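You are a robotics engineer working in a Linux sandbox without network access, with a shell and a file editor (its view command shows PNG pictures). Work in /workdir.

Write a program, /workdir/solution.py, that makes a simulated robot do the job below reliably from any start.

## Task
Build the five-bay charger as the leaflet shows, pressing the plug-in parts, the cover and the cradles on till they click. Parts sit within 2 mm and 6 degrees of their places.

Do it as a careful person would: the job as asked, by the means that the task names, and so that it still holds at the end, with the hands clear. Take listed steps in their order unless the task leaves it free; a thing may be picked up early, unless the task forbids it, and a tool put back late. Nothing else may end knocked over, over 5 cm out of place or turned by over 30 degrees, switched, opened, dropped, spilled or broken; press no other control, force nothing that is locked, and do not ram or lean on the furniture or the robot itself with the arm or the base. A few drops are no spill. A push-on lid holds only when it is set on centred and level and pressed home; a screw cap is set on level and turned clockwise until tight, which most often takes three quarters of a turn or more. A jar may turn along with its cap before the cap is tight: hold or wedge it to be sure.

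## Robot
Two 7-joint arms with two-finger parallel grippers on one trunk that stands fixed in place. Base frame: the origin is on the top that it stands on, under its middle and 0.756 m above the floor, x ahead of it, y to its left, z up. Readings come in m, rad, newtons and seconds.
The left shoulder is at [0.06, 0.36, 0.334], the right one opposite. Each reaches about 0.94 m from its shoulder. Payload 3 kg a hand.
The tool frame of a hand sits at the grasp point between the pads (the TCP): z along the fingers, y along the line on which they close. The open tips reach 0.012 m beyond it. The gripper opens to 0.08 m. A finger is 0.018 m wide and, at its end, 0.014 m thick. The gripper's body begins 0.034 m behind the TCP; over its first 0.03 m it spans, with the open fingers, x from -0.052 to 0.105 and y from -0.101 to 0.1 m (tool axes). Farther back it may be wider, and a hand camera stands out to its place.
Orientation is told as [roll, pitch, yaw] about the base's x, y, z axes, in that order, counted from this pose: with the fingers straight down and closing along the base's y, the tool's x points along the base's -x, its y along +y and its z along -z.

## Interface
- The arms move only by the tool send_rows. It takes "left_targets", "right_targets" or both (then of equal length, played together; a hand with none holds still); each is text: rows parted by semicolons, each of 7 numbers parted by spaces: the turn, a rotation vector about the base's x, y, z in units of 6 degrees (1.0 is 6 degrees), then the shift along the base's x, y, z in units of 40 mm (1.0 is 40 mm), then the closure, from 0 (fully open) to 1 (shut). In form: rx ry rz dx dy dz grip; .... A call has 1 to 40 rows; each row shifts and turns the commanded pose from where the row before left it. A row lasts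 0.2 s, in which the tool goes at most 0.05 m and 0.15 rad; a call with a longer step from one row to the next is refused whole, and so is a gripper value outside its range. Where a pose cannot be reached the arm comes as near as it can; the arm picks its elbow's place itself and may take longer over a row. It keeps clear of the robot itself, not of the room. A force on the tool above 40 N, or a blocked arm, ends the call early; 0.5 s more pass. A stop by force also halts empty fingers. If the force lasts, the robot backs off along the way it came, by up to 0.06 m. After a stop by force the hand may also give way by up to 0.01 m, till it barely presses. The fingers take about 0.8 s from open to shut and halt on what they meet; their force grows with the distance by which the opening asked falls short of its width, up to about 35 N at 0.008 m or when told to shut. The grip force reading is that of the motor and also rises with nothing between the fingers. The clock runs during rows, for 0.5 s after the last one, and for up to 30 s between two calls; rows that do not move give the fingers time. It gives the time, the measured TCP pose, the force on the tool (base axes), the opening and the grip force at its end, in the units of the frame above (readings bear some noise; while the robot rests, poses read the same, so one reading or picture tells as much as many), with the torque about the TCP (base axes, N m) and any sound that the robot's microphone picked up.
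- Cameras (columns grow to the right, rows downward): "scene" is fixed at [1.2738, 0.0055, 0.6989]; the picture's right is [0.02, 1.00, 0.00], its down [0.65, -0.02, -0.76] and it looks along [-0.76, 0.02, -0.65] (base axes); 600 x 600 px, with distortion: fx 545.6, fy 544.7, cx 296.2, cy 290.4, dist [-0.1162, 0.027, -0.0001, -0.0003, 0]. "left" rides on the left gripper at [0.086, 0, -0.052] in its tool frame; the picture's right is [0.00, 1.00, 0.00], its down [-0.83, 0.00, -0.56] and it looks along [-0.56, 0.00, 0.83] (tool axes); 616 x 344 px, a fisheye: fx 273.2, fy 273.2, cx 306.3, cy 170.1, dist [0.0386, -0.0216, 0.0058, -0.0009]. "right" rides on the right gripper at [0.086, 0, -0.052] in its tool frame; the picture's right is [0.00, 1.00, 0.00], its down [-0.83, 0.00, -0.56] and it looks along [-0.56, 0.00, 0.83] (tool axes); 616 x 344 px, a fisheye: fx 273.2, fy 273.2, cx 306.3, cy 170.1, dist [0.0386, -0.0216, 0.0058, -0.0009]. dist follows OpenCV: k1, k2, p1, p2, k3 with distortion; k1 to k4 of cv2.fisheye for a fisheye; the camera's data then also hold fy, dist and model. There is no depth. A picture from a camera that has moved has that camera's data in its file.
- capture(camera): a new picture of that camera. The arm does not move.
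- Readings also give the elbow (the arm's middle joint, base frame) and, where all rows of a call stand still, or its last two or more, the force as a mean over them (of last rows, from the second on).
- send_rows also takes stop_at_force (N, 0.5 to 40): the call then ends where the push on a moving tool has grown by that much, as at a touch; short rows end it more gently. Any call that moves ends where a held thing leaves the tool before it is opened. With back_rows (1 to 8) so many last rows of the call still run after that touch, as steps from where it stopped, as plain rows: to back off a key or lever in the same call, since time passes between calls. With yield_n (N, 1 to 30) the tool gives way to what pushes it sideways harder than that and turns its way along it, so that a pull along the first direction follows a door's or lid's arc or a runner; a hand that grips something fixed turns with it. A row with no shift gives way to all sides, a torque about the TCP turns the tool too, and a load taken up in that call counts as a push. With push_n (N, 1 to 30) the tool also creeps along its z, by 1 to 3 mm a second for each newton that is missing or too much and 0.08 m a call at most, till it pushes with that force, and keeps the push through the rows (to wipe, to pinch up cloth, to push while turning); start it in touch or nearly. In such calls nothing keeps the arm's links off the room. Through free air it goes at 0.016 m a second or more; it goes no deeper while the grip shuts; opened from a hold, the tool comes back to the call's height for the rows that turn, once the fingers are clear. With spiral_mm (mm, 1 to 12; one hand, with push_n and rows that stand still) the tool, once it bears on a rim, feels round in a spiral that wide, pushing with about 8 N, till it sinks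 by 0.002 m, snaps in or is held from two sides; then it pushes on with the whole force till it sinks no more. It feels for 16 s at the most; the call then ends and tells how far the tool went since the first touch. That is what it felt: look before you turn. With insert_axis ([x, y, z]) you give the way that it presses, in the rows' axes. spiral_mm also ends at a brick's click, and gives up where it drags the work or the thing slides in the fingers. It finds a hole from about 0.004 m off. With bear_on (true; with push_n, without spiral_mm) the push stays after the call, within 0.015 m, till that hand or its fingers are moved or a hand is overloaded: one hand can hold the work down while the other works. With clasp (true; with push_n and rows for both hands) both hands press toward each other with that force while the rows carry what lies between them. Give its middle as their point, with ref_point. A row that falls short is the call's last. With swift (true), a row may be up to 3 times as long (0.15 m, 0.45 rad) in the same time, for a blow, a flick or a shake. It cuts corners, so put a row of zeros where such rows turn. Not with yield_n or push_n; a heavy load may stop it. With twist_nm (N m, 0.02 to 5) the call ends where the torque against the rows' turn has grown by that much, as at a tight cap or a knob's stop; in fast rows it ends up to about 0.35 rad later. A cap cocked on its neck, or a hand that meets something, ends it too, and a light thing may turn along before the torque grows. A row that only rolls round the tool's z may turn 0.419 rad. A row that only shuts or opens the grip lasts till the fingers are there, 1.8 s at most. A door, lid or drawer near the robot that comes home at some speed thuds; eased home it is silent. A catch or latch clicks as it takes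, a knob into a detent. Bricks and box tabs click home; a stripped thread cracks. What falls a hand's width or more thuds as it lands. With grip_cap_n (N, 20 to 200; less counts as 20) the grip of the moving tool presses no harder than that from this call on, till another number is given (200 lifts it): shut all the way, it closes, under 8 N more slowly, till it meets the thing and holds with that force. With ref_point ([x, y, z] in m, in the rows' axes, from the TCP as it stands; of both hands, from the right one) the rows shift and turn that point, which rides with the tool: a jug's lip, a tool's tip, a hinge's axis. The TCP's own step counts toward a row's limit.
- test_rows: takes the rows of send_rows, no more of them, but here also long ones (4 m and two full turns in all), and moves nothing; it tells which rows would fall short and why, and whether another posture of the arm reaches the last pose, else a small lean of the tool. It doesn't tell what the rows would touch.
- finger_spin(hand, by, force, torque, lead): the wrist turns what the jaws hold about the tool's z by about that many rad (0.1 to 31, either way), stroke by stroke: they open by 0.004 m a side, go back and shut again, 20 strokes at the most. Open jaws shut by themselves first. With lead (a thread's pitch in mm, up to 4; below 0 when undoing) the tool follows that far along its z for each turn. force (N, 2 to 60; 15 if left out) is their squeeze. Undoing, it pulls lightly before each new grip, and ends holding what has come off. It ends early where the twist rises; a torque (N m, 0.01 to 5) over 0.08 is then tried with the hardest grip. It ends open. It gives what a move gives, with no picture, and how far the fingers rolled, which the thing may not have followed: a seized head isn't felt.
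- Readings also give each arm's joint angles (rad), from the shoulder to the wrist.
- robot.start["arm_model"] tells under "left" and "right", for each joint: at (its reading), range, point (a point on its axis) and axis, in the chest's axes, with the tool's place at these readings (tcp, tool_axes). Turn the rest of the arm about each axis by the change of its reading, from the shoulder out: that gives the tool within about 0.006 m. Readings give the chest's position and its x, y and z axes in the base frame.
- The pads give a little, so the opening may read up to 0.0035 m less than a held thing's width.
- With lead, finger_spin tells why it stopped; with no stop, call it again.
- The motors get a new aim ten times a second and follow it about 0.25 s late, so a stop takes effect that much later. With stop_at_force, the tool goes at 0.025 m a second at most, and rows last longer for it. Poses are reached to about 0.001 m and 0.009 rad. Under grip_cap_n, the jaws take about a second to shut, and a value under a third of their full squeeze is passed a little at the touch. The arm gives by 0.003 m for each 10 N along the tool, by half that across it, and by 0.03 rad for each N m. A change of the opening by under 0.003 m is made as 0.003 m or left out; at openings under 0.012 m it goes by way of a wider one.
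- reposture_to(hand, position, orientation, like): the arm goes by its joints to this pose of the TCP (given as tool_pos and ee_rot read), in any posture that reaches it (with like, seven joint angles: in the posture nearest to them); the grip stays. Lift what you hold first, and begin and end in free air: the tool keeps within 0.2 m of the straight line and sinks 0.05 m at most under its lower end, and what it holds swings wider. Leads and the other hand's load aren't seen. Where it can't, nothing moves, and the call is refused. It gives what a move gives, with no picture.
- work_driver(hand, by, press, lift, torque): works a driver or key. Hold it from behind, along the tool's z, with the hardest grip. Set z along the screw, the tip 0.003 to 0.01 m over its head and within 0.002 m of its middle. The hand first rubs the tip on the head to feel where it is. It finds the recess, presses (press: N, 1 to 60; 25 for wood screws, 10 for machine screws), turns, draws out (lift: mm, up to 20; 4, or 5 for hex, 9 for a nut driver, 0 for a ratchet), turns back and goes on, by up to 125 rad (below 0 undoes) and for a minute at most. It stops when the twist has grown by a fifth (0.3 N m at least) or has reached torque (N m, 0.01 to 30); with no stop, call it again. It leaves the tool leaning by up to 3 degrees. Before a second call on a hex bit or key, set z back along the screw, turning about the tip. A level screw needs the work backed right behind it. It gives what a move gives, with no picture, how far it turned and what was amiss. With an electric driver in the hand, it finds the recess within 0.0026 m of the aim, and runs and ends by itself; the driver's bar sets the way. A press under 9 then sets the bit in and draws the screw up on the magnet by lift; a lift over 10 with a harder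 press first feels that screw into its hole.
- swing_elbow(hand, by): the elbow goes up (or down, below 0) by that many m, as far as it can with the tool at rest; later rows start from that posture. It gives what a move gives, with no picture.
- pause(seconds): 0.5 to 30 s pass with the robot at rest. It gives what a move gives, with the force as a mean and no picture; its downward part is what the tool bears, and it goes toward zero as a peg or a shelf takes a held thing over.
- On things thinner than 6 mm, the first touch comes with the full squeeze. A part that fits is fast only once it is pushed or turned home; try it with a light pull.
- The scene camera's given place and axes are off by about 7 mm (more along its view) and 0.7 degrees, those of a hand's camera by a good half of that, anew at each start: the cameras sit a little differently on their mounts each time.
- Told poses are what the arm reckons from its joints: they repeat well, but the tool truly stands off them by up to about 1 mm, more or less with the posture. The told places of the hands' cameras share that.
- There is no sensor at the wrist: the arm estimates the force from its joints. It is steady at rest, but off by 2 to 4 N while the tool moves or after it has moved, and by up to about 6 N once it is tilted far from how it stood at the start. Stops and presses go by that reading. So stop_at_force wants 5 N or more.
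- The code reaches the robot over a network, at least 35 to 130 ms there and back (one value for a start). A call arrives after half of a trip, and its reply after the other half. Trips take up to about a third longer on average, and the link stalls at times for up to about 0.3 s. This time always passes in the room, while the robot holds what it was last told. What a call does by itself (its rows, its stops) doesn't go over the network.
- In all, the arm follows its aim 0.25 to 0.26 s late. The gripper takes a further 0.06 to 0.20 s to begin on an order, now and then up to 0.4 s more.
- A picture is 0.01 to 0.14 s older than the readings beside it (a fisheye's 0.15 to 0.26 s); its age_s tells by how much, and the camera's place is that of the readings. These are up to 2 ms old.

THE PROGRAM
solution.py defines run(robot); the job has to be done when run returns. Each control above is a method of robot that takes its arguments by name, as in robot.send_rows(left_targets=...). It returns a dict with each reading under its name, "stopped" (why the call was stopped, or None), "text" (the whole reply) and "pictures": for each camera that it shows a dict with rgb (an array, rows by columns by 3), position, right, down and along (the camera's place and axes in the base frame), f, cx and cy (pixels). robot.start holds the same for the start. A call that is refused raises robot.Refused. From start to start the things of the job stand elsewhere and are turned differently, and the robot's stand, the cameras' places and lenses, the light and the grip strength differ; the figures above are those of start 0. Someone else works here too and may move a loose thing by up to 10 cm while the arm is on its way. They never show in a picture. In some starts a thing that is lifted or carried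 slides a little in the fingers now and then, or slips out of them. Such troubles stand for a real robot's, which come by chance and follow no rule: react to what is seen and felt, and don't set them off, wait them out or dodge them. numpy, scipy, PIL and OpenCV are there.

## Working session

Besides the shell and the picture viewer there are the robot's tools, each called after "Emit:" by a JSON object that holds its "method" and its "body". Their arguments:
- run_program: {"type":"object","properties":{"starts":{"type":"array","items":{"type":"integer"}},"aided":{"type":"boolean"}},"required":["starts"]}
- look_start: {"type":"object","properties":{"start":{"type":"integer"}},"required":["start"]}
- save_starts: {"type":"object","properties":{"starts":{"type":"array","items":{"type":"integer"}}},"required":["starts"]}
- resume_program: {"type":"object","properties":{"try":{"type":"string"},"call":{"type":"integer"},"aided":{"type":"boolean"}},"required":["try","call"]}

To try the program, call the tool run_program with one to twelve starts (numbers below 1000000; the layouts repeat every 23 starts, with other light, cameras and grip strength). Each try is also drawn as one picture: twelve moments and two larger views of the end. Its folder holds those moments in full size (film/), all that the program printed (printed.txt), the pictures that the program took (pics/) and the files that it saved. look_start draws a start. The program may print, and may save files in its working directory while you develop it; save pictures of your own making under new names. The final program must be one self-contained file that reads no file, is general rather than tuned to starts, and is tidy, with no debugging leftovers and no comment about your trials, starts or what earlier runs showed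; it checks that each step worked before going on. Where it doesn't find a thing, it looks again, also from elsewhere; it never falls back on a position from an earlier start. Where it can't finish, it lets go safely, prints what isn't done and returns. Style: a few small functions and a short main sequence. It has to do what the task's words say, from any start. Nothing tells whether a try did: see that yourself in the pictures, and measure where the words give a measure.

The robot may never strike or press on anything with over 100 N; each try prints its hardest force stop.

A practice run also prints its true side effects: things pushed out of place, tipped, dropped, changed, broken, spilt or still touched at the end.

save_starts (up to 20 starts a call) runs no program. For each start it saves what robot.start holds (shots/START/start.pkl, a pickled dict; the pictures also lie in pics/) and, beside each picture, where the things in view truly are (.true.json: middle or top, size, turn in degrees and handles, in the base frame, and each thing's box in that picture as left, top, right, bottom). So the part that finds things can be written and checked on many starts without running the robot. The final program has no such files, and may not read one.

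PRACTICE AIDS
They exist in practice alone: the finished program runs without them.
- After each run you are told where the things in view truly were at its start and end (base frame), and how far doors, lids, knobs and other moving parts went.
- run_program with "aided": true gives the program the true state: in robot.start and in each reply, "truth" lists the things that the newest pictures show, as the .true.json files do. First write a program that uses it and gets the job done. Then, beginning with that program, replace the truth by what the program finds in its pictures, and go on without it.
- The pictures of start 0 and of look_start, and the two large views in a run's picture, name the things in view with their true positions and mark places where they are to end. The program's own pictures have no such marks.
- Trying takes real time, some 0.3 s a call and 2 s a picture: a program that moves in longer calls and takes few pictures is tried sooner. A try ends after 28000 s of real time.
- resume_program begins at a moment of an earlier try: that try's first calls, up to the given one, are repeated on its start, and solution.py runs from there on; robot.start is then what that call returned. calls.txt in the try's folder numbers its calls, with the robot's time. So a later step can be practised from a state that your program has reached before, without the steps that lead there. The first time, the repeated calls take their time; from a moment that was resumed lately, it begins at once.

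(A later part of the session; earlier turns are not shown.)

```bash
cd /workdir && wc src/*.py && cat src/10_geometry.py src/20_models.py
```

```text
  118   609  4534 src/10_geometry.py
  116   973  6634 src/20_models.py
  172  1223  9573 src/30_vision.py
  111   779  6264 src/40_arm.py
   77   513  4295 src/50_finding.py
  116   936  6801 src/55_parts.py
   79   519  4402 src/60_bench.py
  789  5552 42503 total
"""Build the five-bay charger.

Lengths are in mm, angles in rad, and poses are 4 x 4 matrices. Every thing is a union of
boxes, which serves both to find it in the pictures and to keep the hands clear of it.
"""
import functools
import itertools

import cv2
import numpy as np
from scipy.ndimage import gaussian_filter
from scipy.optimize import least_squares
from scipy.spatial import ConvexHull
from scipy.spatial.transform import Rotation

X, Y, Z = np.eye(3)
DEG = np.pi / 180
inv, norm = np.linalg.inv, np.linalg.norm


# ---------------------------------------------------------------- geometry

def pose(place=(0, 0, 0), turn=(0, 0, 0)):
    """A pose from a place and a rotation vector or matrix."""
    out = np.eye(4)
    turn = np.asarray(turn, float)
    out[:3, :3] = turn if turn.ndim == 2 else cv2.Rodrigues(turn)[0]
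    out[:3, 3] = place
    return out


def apply(frame, points):
    return np.asarray(points, float) @ frame[:3, :3].T + frame[:3, 3]


def nudged(frame, step):
    """The pose turned about its own origin by step[:3] and shifted by step[3:]."""
    return pose(frame[:3, 3] + step[3:], pose(turn=step[:3])[:3, :3] @ frame[:3, :3])


def offset(start, end):
    """The step that nudges one pose into another."""
    turn = Rotation.from_matrix(end[:3, :3] @ start[:3, :3].T).as_rotvec()
    return np.r_[turn, end[:3, 3] - start[:3, 3]]


def raised(frame, height):
    return pose(Z * height) @ frame


def levelled(frame):
    return pose(frame[:3, 3], Z * np.arctan2(frame[1, 0], frame[0, 0]))


def unit(vectors):
    return vectors / (norm(vectors, axis=-1, keepdims=True) + 1e-12)


def box(half_x, half_y, bottom, top, x=0, y=0):
    return [[(x - half_x, x + half_x), (y - half_y, y + half_y), (bottom, top)]]


def ring(half_x, half_y, wall, bottom, top, x=0, y=0):
    """Four walls round an opening of the given half size."""
    return [part for side in (-1, 1) for part in
            box(wall / 2, half_y + wall, bottom, top, x + side * (half_x + wall / 2), y)
            + box(half_x + wall, wall / 2, bottom, top, x, y + side * (half_y + wall / 2))]


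def distance(boxes, points):
    """Signed distance from each point to the nearest box."""
    points = points[..., None, :]
    beyond = np.maximum(boxes[:, :, 0] - points, points - boxes[:, :, 1])
    return (norm(np.maximum(beyond, 0), axis=-1) + np.minimum(beyond.max(-1), 0)).min(-1)


def blocked(boxes, eye, points):
    """Whether a box lies between the eye and each point."""
    sight = points - eye
    length = norm(sight, axis=1, keepdims=True)
    pace = (length / np.where(abs(sight) < 1e-9, 1e-9, sight)).astype(np.float32)
    enter, leave = 0, (length - 0.3).astype(np.float32)
    for axis in range(3):
        low, high = ((boxes[:, axis] + (0.03, -0.03) - eye[axis]).T.astype(np.float32))[:, None] * pace[:, axis, None]
        enter, leave = np.maximum(enter, np.minimum(low, high)), np.minimum(leave, np.maximum(low, high))
    return (enter < leave).any(1)


def edges_of(boxes, density):
    """Points on the outer edges of a union of boxes, each with the spans of its two faces."""
    found = []
    for limits, axis in itertools.product(boxes, range(3)):
        count = int(np.ceil(np.ptp(limits[axis]) ** 0.6 * density))
        spans = list(limits)
        spans[axis] = limits[axis, 0] + (np.arange(count) + 0.5) / count * np.ptp(limits[axis])
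        found += [(*point, axis) for point in itertools.product(*spans)]
    found = np.unique(np.round(found, 3), axis=0)
    points, ways = found[:, :3], np.eye(3)[found[:, 3].astype(int)]
    quarters = np.array([np.stack([a * np.roll(ways, 1, 1), b * np.roll(ways, 2, 1)], 1)
                         for a in (-1, 1) for b in (-1, 1)])
    probes = points + 0.02 * quarters.sum(2) + 0.011 * ways
    solid = distance(boxes, probes) < 0
    outer = np.flatnonzero(solid.sum(0) == 1)
    quarter = solid.argmax(0)[outer]
    faces, inside = quarters[quarter, outer], probes[quarter, outer]
    goes_on = [distance(boxes, inside[:, None] + faces * reach) < 0 for reach in np.arange(0.25, 10, 0.5)]
    return points[outer], faces * np.cumprod(goes_on, 0).sum(0)[..., None] / 2


def skin_of(boxes, step):
    """Points spread over the faces of boxes."""
    points = []
    for limits in boxes:
        axes = [np.linspace(*span, int(np.ceil(np.ptp(span) / step)) + 1) for span in limits]
        grid = np.stack(np.meshgrid(*axes), -1).reshape(-1, 3)
        points.append(grid[distance(limits[None], grid) > -1e-6])
    return np.concatenate(points)


# ---------------------------------------------------------------- the kit

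SIGHTS = unit(skin_of(np.array(box(3, 3, -3, 3)), 1.2))


class Shape:
    """Pieces, whose edges show in a picture, and plain boxes, which only take up room."""

    def __init__(self, name, pieces, plain=(), density=2.0, corners=None, bevel=0.0):
        self.name, self.bevel = name, bevel
        self.boxes = np.array(sum(pieces, []) + list(plain), float)
        self.points, self.faces = map(np.concatenate, zip(*(edges_of(np.array(p, float), density) for p in pieces)))
        if corners:
            inset = corners - abs(self.points[:, :2])
            sharp = ~((inset > -0.2) & (inset < 5)).all(1)
            self.points, self.faces = self.points[sharp], self.faces[sharp]
        self.low, self.high = self.boxes[:, :, 0].min(0), self.boxes[:, :, 1].max(0)
        self.middle, self.radius = (self.low + self.high) / 2, norm(self.high - self.low) / 2

    def outlines(self):
        """For each of the SIGHTS, 60 of the edge points that show from there."""
        shown = [np.flatnonzero(~blocked(self.boxes, self.middle + sight * 8 * self.radius, self.points))
                 for sight in SIGHTS]
        return np.array([points[np.linspace(0, len(points) - 1, 60).astype(int)] for points in shown])


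class Part(Shape):
    """A shape to be built in: its colour, which of its directions may point up at rest, and its seats."""

    def __init__(self, name, colour, ups, seats, pieces, plain=(), twofold=False, **options):
        super().__init__(name, pieces, plain, **options)
        self.colour, self.ups, self.seats = colour, unit(np.array(ups, float)), [pose(seat) for seat in seats]
        self.twins = [pose(turn=Z * turn) for turn in (0, np.pi)[:1 + twofold]]
        self.solid = Shape(name, [[np.c_[self.low, self.high]]], density=0.01)
        skin = np.unique(skin_of(self.boxes, self.radius / 4).round(1), axis=0)
        sides = ConvexHull(skin).equations
        self.hull = skin[(skin @ sides[:, :3].T + sides[:, 3]).max(1) > -0.1]


class Thing:
    def __init__(self, shape, frame):
        self.shape, self.pose = shape, frame

    @property
    def middle(self):
        return apply(self.pose, self.shape.middle)


SIDES = (-1, 1)
BAYS = (-92, -46, 0, 46, 92)
NESTS = list(itertools.product((180, 238, 300), (-15, 45)))

# The kit's frame: origin on the tray under the middle of the base, x towards the inlet's notch.
FIXTURE = Shape("base", [
    box(1.25, 29, 0, 20, -123.75) + box(125, 29, 0, 2.5) + box(5.5, 8, 0, 5, 119.5)
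    + [b for s in SIDES for b in box(125, 1.25, 0, 20, 0, s * 27.75) + box(1.25, 10.5, 0, 20, 123.75, s * 18.5)],
    [b for s in SIDES for t in SIDES
     for b in box(10.8, 3.7, 0, 7.7, s * 122.85, t * 33.9) + box(3.7, 10.8, 0, 7.7, s * 129.95, t * 26.8)],
    [b for x, y in NESTS for b in ring(6, 4, 4, 0, 8, x, y)]],
    [b for s in SIDES for b in ring(35.4, 8.4, 1.5, 0, 5.5, s * 50) + box(3.5, 3.5, 0, 13, s * 103, 14)
     + box(3.5, 3.5, 0, 13, s * 103, -14) + box(1.8, 1.8, 0, 19, s * 103, -14)], 1.0, (125, 29))
TRAY = Shape("tray", [box(349.3, 149.25, -9, 0, 0, 75)], density=1)
RAILS = Shape("rails", [box(3, 26, 0, 8, s * 70, 93) + box(3, 36, 0, 4, s * 69, 177) for s in SIDES], density=0.01)
LEAFLET = Shape("leaflet", [box(210, 152, -2, 0, 0, 152)], density=1)
TABLE = Shape("table", [box(2000, 2000, -500, -9)], density=0.01)
OUT_OF_BOUNDS = Shape("space off the table's corner", [box(400, 400, 0, 2000, -930, -640)], density=0.01)
POLE = Shape("pole between the arms", [box(55, 55, 0, 1200)], density=0.01)

INLET = Part("power inlet", "blue", [Z, X, -X, Y], [(120.9, 0, 5)],
             [box(4.08, 11, 0, 14.5, -2.92) + box(1.25, 11, 0, 14.5, 5.75) + box(7, 7.7, 0, 14.5)])
BAR = Part("ballast bar", "grey", [Z, Y], [(s * 50, 0, 2.5) for s in SIDES], [box(35, 8, 0, 10)], twofold=True)
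BOARD = Part("circuit board", "green", [Z], [(0, 0, 13)],
             [box(109, 20, 0, 1.6), box(7.3, 5.3, 1.6, 8.6, -23, -11)] + [box(7.3, 5.3, 1.6, 8.6, x, 6) for x in BAYS],
             density=1.2)
MODULE = Part("controller module", "grey", [Z, -Z, Y, X, (0, 6, 4.8), (6, 0, 6.8)], [(-23, -11, 21.6)],
              [box(11, 7, 0, 8), box(5, 3, -5, 0)], box(4, 2, -6, 0), twofold=True, bevel=0.22)
BLOCK = Part("contact block", "orange", [Y, X, Z], [(x, 6, 21.6) for x in BAYS],
             [box(7, 6, 0, 10), box(5, 3, -5, 0), box(0.7, 0.7, 10, 18.3, -3.25) + box(0.7, 0.7, 10, 18.3, 3.25)],
             box(4, 2, -6, 0), twofold=True, bevel=0.22)
COVER = Part("cover", "grey", [Z], [(0, 0, 20)],
             [ring(122.5, 26.5, 2.5, 0, 15) + [b for x in BAYS for b in ring(14, 18, 10, 12.5, 15, x)]
              + [b for s in SIDES for b in box(5, 28, 12.5, 15, s * 119)]],
             [b for s in SIDES for b in box(120, 0.7, -5, 0, 0, s * 25.5)], density=1.2, corners=(125, 29))
CRADLE = Part("cradle", "black", [Z, X, -X, Y, -Y, (0, 1, -4.4)], [(x, 0, 35) for x in BAYS],
              [ring(16.5, 21.5, 2.5, 0, 12.5) + box(19, 24, 0, 2) + box(16, 1.25, 0, 23, 0, 22.75)],
              box(13.7, 17.7, -6, 0), corners=(19, 24))

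# The hand, in the tool's frame; a finger's frame lies on its pad.
MOUNT = pose((86, 0, -52), -Y * 34.16 * DEG) @ pose(turn=Z * 90 * DEG)
FINGER = Shape("finger", [box(8.85, 4.75, -5.6, 9.4, 0, 4.75), box(8.85, 2.4, -5.6, 9.4, 0, 11.9)],
               box(5, 7, 9.4, 11.5, 0, 7.2) + box(9.5, 6, -15, -6.5, 0, 15) + box(10.5, 7, -36, -15, 0, 20))
PALM = Shape("palm", [box(14, 101, -50, -34) + box(21, 102, -70, -50) + box(28, 103, -100, -70)
                      + box(15, 16, -82, -45, -37) + box(40, 12, -100, -70, 60)], density=0.01)
FINGER_SKIN = np.r_[skin_of(np.array(box(8.75, 7.25, -6, 12, 0, 7.25)), 3), skin_of(FINGER.boxes[-2:], 7)]
PALM_SKIN = np.r_[skin_of(PALM.boxes, 14), apply(MOUNT, skin_of(np.array(box(12, 12, -25, -1)), 8))]


def gripper(tool, opening):
    return [Thing(FINGER, tool @ pose(turn=Z * turn) @ pose(Y * opening / 2)) for turn in (0, np.pi)] \
        + [Thing(PALM, tool)]


def finger_skins(opening):
    return np.concatenate([(FINGER_SKIN + Y * opening / 2) * (1, side, 1) for side in SIDES])


def gaps(points, things, limit):
    """The distance from each point to the nearest of the things, or the limit if that is less."""
    found = np.full(points.shape[:-1], float(limit))
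    for thing in things:
        local = apply(inv(thing.pose), points)
        near = (abs(local - thing.shape.middle) < thing.shape.high - thing.shape.middle + limit).all(-1)
        found[near] = np.minimum(found[near], distance(thing.shape.boxes, local[near]))
    return found
```

```bash
cd /workdir && cat src/30_vision.py src/40_arm.py
```

```text
# ---------------------------------------------------------------- fitting shapes to pictures

NEAR = (6, 4, 3, 2, 2, 1.5, 1.5)
WIDE = (16, 14, 12, 10, 8, 6) + NEAR


def told_pose(picture):
    left, _, right = np.linalg.svd(np.c_[picture["right"], picture["down"], picture["along"]])
    return pose(np.array(picture["position"]) * 1000, left @ right)


class View:
    """A picture, the pose of its camera, and the parts of the hand that stand in front of it."""

    def __init__(self, picture, frame, own=()):
        self.picture, self.pose, self.own, self.grains = picture, frame, list(own), {}
        self.light = cv2.GaussianBlur((picture["rgb"] / np.float32(255)) ** 2.2, (0, 0), 0.7)
        self.image = 255 * self.light ** (1 / 2.2)
        self.focus = np.array([picture["f"], picture["fy"]])
        self.centre = np.array([picture["cx"], picture["cy"]])
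        self.fisheye = picture["model"] == "fisheye"
        self.bend = np.array(picture["dist"])[[3, 2, 1, 0] if self.fisheye else [4, 1, 0]]

    @property
    def eye(self):
        return self.pose[:3, 3]

    def project(self, points):
        local = (points - self.eye) @ self.pose[:3, :3]
        aside = np.hypot(local[..., 0], local[..., 1]) + 1e-9
        angle = np.arctan2(aside, local[..., 2])
        angle = np.minimum(angle, 1.7) if self.fisheye else np.tan(np.minimum(angle, 0.9))
        radius = angle * np.polyval(np.r_[self.bend, 1], angle ** 2)
        return local[..., :2] * (radius / aside)[..., None] * self.focus + self.centre

    def slope(self, points):
        """The pixels of points, and how they move per mm."""
        pixels = self.project(points)
        return pixels, np.stack([self.project(points + axis * 0.01) - pixels for axis in (X, Y, Z)], -1) * 100

    def grain(self, blur):
        """At each pixel, the doubled angle across an edge as a complex number, of size near 1 if the edge is clear."""
        blur = 1.5 ** max(-1, round(np.log(blur) / np.log(1.5)))
        if blur not in self.grains:
            image = cv2.GaussianBlur(self.image, (0, 0), blur)
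            down, right = np.gradient(image * (1 + blur), axis=(0, 1))
            doubled = (right + 1j * down) ** 2
            self.grains[blur] = doubled.sum(2) / (abs(doubled).sum(2) + (4 + 0.1 * image.mean(2)) ** 2)
        return self.grains[blur]

    def sees(self, points, things):
        """Whether each point lies in the picture, hidden by none of the things."""
        pixels = self.project(points)
        seen = (pixels > 6).all(1) & (pixels < np.array(self.image.shape[1::-1]) - 7).all(1)
        if self.fisheye:
            seen &= norm(pixels - self.centre, axis=1) < 280
        for thing in [Thing(t.shape, self.pose @ t.pose) for t in self.own] + list(things):
            near = np.flatnonzero(seen)
            near = near[norm(np.cross(unit(points[near] - self.eye), thing.middle - self.eye), axis=1)
                        < thing.shape.radius]
            if len(near):
                back = inv(thing.pose)
                seen[near] = ~blocked(thing.shape.boxes, apply(back, self.eye), apply(back, points[near]))
        return seen

    def edges(self, thing, others=()):
        """The thing's edge points that show here, bar those that a thin face crowds against another edge."""
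        points, faces = apply(thing.pose, thing.shape.points), thing.shape.faces @ thing.pose[:3, :3].T
        slope = self.slope(points)[1]
        along = np.einsum("nij,nj->ni", slope, unit(np.cross(faces[:, 0], faces[:, 1])))
        width = abs(np.einsum("ni,nij,nfj->nf", unit(along)[:, ::-1] * (1, -1), slope, faces))
        facing = (np.einsum("nfj,nj->nf", faces, points - self.eye) > 0).sum(1)
        clear = (facing == 1) | ((facing == 2) & (width.min(1) > 3.5))
        chosen = np.flatnonzero(clear & (norm(along, axis=1) > 0.2 * norm(slope, axis=(1, 2))))
        return chosen[self.sees(points[chosen], [thing] + [t for t in others if t is not thing])]

    def match(self, thing, chosen, reach):
        """For edge points: how their pixel moves with the pose, how far off the picture's edge is, its strength."""
        faces = thing.shape.faces[chosen]
        points = apply(thing.pose, thing.shape.points[chosen] + thing.shape.bevel * unit(faces).sum(1))
        pixels, slope = self.slope(points)
        along = unit(np.einsum("nij,nj->ni", slope, np.cross(faces[:, 0], faces[:, 1]) @ thing.pose[:3, :3].T))
        across = along[:, ::-1] * (1, -1)
        steps = np.arange(-np.ceil(reach) - 1.5, np.ceil(reach) + 1.6, 0.5)
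        line = pixels[:, None] + across[:, None] * steps[:, None]
        profile = sum(sample(self.light, line + along[:, None] * shift) for shift in (-1.5, 0, 1.5)) / 3
        rise = norm(profile[:, 2:] - profile[:, :-2], axis=2)
        before, here, after = rise[:, :-2], rise[:, 1:-1], rise[:, 2:]
        contrast = ((here >= before) & (here > after)) * here / np.sqrt(abs(profile[:, 2:-2]).mean(2) + 0.005)
        best = np.arange(len(points)), (np.sqrt(contrast) * np.exp(-(steps[2:-2] / reach) ** 2)).argmax(1)
        before, here, after, contrast = before[best], here[best], after[best], contrast[best]
        miss = steps[2:-2][best[1]] + (contrast > 0) * (after - before) / np.maximum(8 * here - 4 * (before + after), 1e-9)
        return points, np.einsum("ni,nij->nj", across, slope), miss, contrast ** 2 / (contrast ** 2 + 0.05 ** 2)


def sample(image, pixels):
    return cv2.remap(image, pixels.astype(np.float32), None, cv2.INTER_CUBIC, borderMode=cv2.BORDER_REPLICATE)


def spread(turn, shift, axes=np.eye(3)):
    """The weight of a guessed pose that may be off by so many degrees and mm about and along the axes."""
    both = np.kron(np.eye(2), axes[:3, :3])
    return both @ np.diag(1 / np.r_[np.ones(3) * turn * DEG, np.ones(3) * shift] ** 2) @ both.T


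def fit(sightings, frame, prior, others=(), reaches=NEAR):
    """Move a frame, and the things that ride on it, till their edges lie on those in the views.

    sightings are pairs of a view and a thing. Returns the frame and the weight of the evidence.
    """
    now, weight = frame, np.zeros((6, 6))
    for turn, reach in enumerate(reaches):
        moved = [Thing(thing.shape, now @ inv(frame) @ thing.pose) for _, thing in sightings]
        if turn % 3 == 0:
            still = [t for t in others if not any(t is thing for _, thing in sightings)]
            shown = [view.edges(thing, still + [t for (v, _), t in zip(sightings, moved) if v is view])
                     for (view, _), thing in zip(sightings, moved)]
        weight, drive = np.zeros((6, 6)), prior @ offset(now, frame)
        for (view, _), thing, chosen in zip(sightings, moved, shown):
            if len(chosen):
                points, pull, miss, strength = view.match(thing, chosen, reach)
                rows = np.c_[np.cross(points - now[:3, 3], pull), pull]
                trust = strength / (1 + (3 * miss / reach) ** 2) * (1.5 / reach) ** 2
                weight += rows.T @ (rows * trust[:, None])
                drive += rows.T @ (trust * miss)
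        now = nudged(now, np.linalg.solve(weight + prior, drive))
    return now, weight


def agreement(thing, views, others=()):
    """The share of the thing's edges that the views show where they should be, and how many were checked."""
    marks = []
    for view in views:
        chosen = view.edges(thing, others)
        if len(chosen):
            _, pull, miss, strength = view.match(thing, chosen, 2.5)
            left = miss
            for _ in range(3):  # the camera may stand a little off its reckoned place
                trust = strength * np.exp(-(left / 2) ** 2) / len(miss)
                left = miss - pull @ np.linalg.solve(pull.T * trust @ pull + 0.2 * np.eye(3), pull.T * trust @ miss)
            marks += list(np.sqrt(strength) * np.exp(-left ** 2))
    return sum(marks) / (len(marks) + 5), len(marks)



def likeness(shape, frames, shifts, views, blur):
    """A quick score for the shape in each of the frames, moved by each of that frame's shifts."""
    total = 0
    for view in views:
        sight = view.eye - frames[:, :3, 3] - frames[:, :3, :3] @ shape.middle
        chosen = shape.outlines[(np.einsum("na,nab->nb", sight, frames[:, :3, :3]) @ SIGHTS.T).argmax(1)]
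        pixels, slope = view.slope(shape.points[chosen] @ frames[:, :3, :3].mT + frames[:, None, :3, 3])
        ways = np.cross(shape.faces[:, 0], shape.faces[:, 1])[chosen] @ frames[:, :3, :3].mT
        along = (unit(np.einsum("npia,npa->npi", slope, ways)) @ (1, -1j)).astype(np.complex64)
        grain = np.pad(view.grain(blur * view.focus[0] / norm(sight[0])), 1)
        column, row = (np.clip(pixels[:, None, :, i] + shifts @ slope[:, :, i].mT + 1.5, 0, grain.shape[1 - i] - 1)
                       .astype(int) for i in (0, 1))
        total = total - (grain[row, column] @ along[..., None] ** 2)[..., 0].real / chosen.shape[1]
    return total / len(views)


def likeliest(shape, frames, shifts, views, blur, count=1):
    """The best few of those poses, no two of them turned nearly alike."""
    shifts = np.broadcast_to(shifts, (len(frames), *shifts.shape[-2:]))
    scores = np.concatenate([likeness(shape, frames[n:n + 50], shifts[n:n + 50], views, blur)
                             for n in range(0, len(frames), 50)])
    found = []
    for n in np.argsort(-scores.max(1)):
        if len(found) < count and all(norm(offset(frames[n], other)[:3]) > 20 * DEG for other in found):
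            found.append(pose(shifts[n, scores[n].argmax()]) @ frames[n])
    return found


# ---------------------------------------------------------------- an arm

# Balls round the right arm stretched straight up, from its shoulder: link, x, y, z, radius.
BALLS = np.array([(1, 0, 0, 130, 65), (1, 0, 0, 230, 60), (2, 82, -50, 316, 60), (2, 82, 50, 316, 60),
                  (3, 0, 0, 400, 60), (3, 0, 0, 470, 60), (4, 0, 45, 520, 55), (4, 0, 85, 580, 40),
                  (4, 0, 90, 635, 40), (4, 0, 72, 700, 58), (5, 0, 0, 700, 55), (5, -85, 0, 670, 52),
                  (5, -85, 0, 715, 52), (6, -88, 0, 770, 50), (6, -133, -45, 782, 30)])


class Trouble(Exception):
    """A step did not go as meant."""


class Arm:
    """An arm's kinematics, its latest readings and its simple moves."""

    def __init__(self, robot, side):
        self.robot, self.side, self.mount, self.load = robot, side, MOUNT, None
        model, chest = robot.start["arm_model"][side], np.array(robot.start["chest position"])
        self.limits = np.array(model["range"]).T
        self.axes, self.pivots = unit(np.array(model["axis"])), (model["point"] + chest) * 1000
        stretch = self.links(-np.array([model["at"]]))[0]
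        self.axes = np.einsum("jab,jb->ja", stretch[:, :3, :3], self.axes)
        self.pivots = np.array([apply(link, pivot) for link, pivot in zip(stretch, self.pivots)])
        self.stretched = stretch[-1] @ pose((model["tcp"] + chest) * 1000, np.transpose(model["tool_axes"]))
        self.balls = self.pivots[0] + BALLS[:, 1:4] * (1, 1 if side == "right" else -1, 1)
        self.parked = np.array([0.35 if side == "right" else 0, -0.3, 0, 1.5, 0, 1.94, 0])
        self.read(robot.start)
        self.jaws = min(self.opening, 80)

    def links(self, joints):
        """For each posture, how each link has moved from the stretched arm."""
        moves = np.tile(np.eye(4), (len(joints), 7, 1, 1))
        for j, (axis, pivot) in enumerate(zip(self.axes, self.pivots)):
            cross, angle = np.cross(np.eye(3), axis), joints[:, j, None, None]
            moves[:, j, :3, :3] += np.sin(angle) * cross + (1 - np.cos(angle)) * (cross @ cross)
            moves[:, j, :3, 3] = pivot - moves[:, j, :3, :3] @ pivot
            if j:
                moves[:, j] = moves[:, j - 1] @ moves[:, j]
        return moves

    def tools(self, joints):
        return self.links(joints)[:, -1] @ self.stretched

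    def body(self, joints):
        links = self.links(joints)[:, BALLS[:, 0]]
        return np.einsum("njab,jb->nja", links[..., :3, :3], self.balls) + links[..., :3, 3]

    def solve(self, goals, start=None):
        """Elbow-up postures for the tool poses, and the strain of each, which is infinite if out of reach."""
        joints = np.tile([0, 0.4, 0, 1.8, 0, 0.9, 0] if start is None else start, (len(goals), 1))
        if start is None:
            way = goals[:, :3, 3] - 200 * goals[:, :3, 2] - self.pivots[0]
            joints[:, 0] = np.arctan2(way[:, 1], way[:, 0]) * self.axes[0, 2]
        for turn in range(26):
            links = self.links(joints)
            tools = links[:, -1] @ self.stretched
            axes, pivots = (np.einsum("njab,jb->nja", links[..., :3, :3], v) for v in (self.axes, self.pivots))
            levers = tools[:, None, :3, 3] - pivots - links[..., :3, 3]
            effect = np.concatenate([axes * 300, np.cross(axes, levers)], 2)
            twist = Rotation.from_matrix(goals[:, :3, :3] @ tools[:, :3, :3].mT).as_rotvec()
            miss = np.c_[twist * 300, (goals - tools)[:, :3, 3]]
            relax = -joints * (0, 0, 0.6, 0, 0.3, 0, 0) * (turn < 21 and start is None)
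            rest = miss - np.einsum("nj,nja->na", relax, effect)
            step = relax + (effect @ np.linalg.solve(effect.mT @ effect + 200 * np.eye(6), rest[..., None]))[..., 0]
            joints += step / np.maximum(1, abs(step[:, :6]).max(1, keepdims=True) / 0.4)
            joints[:, :6] = np.clip(joints[:, :6], *self.limits[:, :6])
            joints[:, 3] = np.maximum(joints[:, 3], 0.6)
        if start is None:
            joints[:, 6] -= np.round((joints[:, 6] - self.limits[:, 6].mean()) / (2 * np.pi)) * 2 * np.pi
        spare = np.minimum(joints - self.limits[0], self.limits[1] - joints)
        spare[:, 3] = np.minimum(spare[:, 3], joints[:, 3] - 0.5)
        strain = (np.maximum(0, 1 - spare / 0.5) ** 2).sum(1) * 3 + 0.3 * joints[:, 2] ** 2 + 0.15 * joints[:, 4] ** 2
        return joints, np.where((norm(miss, axis=1) < 1) & (spare.min(1) > 0.1), strain, np.inf)

    def read(self, reply):
        turn = Rotation.from_euler("xyz", reply[self.side + "_ee_rot"]).as_matrix() * (-1, 1, -1)
        self.reply, self.tool = reply, pose(np.array(reply[self.side + "_tool_pos"]) * 1000, turn)
        self.joints, self.force = np.array(reply[self.side + "_joint angles"]), np.array(reply[self.side + "_ft_force"])
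        self.opening = reply[self.side + "_opening"] * 1000
        return not reply["stopped"]

    def command(self, control, **arguments):
        """Call one of the robot's controls. Returns whether nothing stopped the arm."""
        try:
            return self.read(control(**arguments))
        except self.robot.Refused as refusal:
            raise Trouble(f"the {self.side} arm refused a move: {refusal}")

    def rows(self, step, count, **options):
        row = " ".join(f"{value:.5f}" for value in (*step[:3] / (6 * DEG), *step[3:] / 40, 1 - self.jaws / 80))
        return self.command(self.robot.send_rows, **{self.side + "_targets": ";".join([row] * count)}, **options)

    def move(self, goal, pace=20, **options):
        """Go straight to a pose, by at most pace mm a row."""
        step = offset(self.tool, goal)
        count = min(40, int(max(norm(step[:3]) / 0.1, norm(step[3:]) / pace)) + 1)
        return self.rows(step / count, count, **options)

    def swing(self, joints):
        """Go by the joints to a posture."""
        goal = self.tools(joints[None])[0]
        turn = Rotation.from_matrix(goal[:3, :3] * (-1, 1, -1)).as_euler("xyz")
        return self.command(self.robot.reposture_to, hand=self.side, position=(goal[:3, 3] / 1000).tolist(),
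                            orientation=turn.tolist(), like=joints.tolist())

    def grip(self, jaws):
        self.jaws = min(jaws, 80)
        self.rows(np.zeros(6), 1)
```

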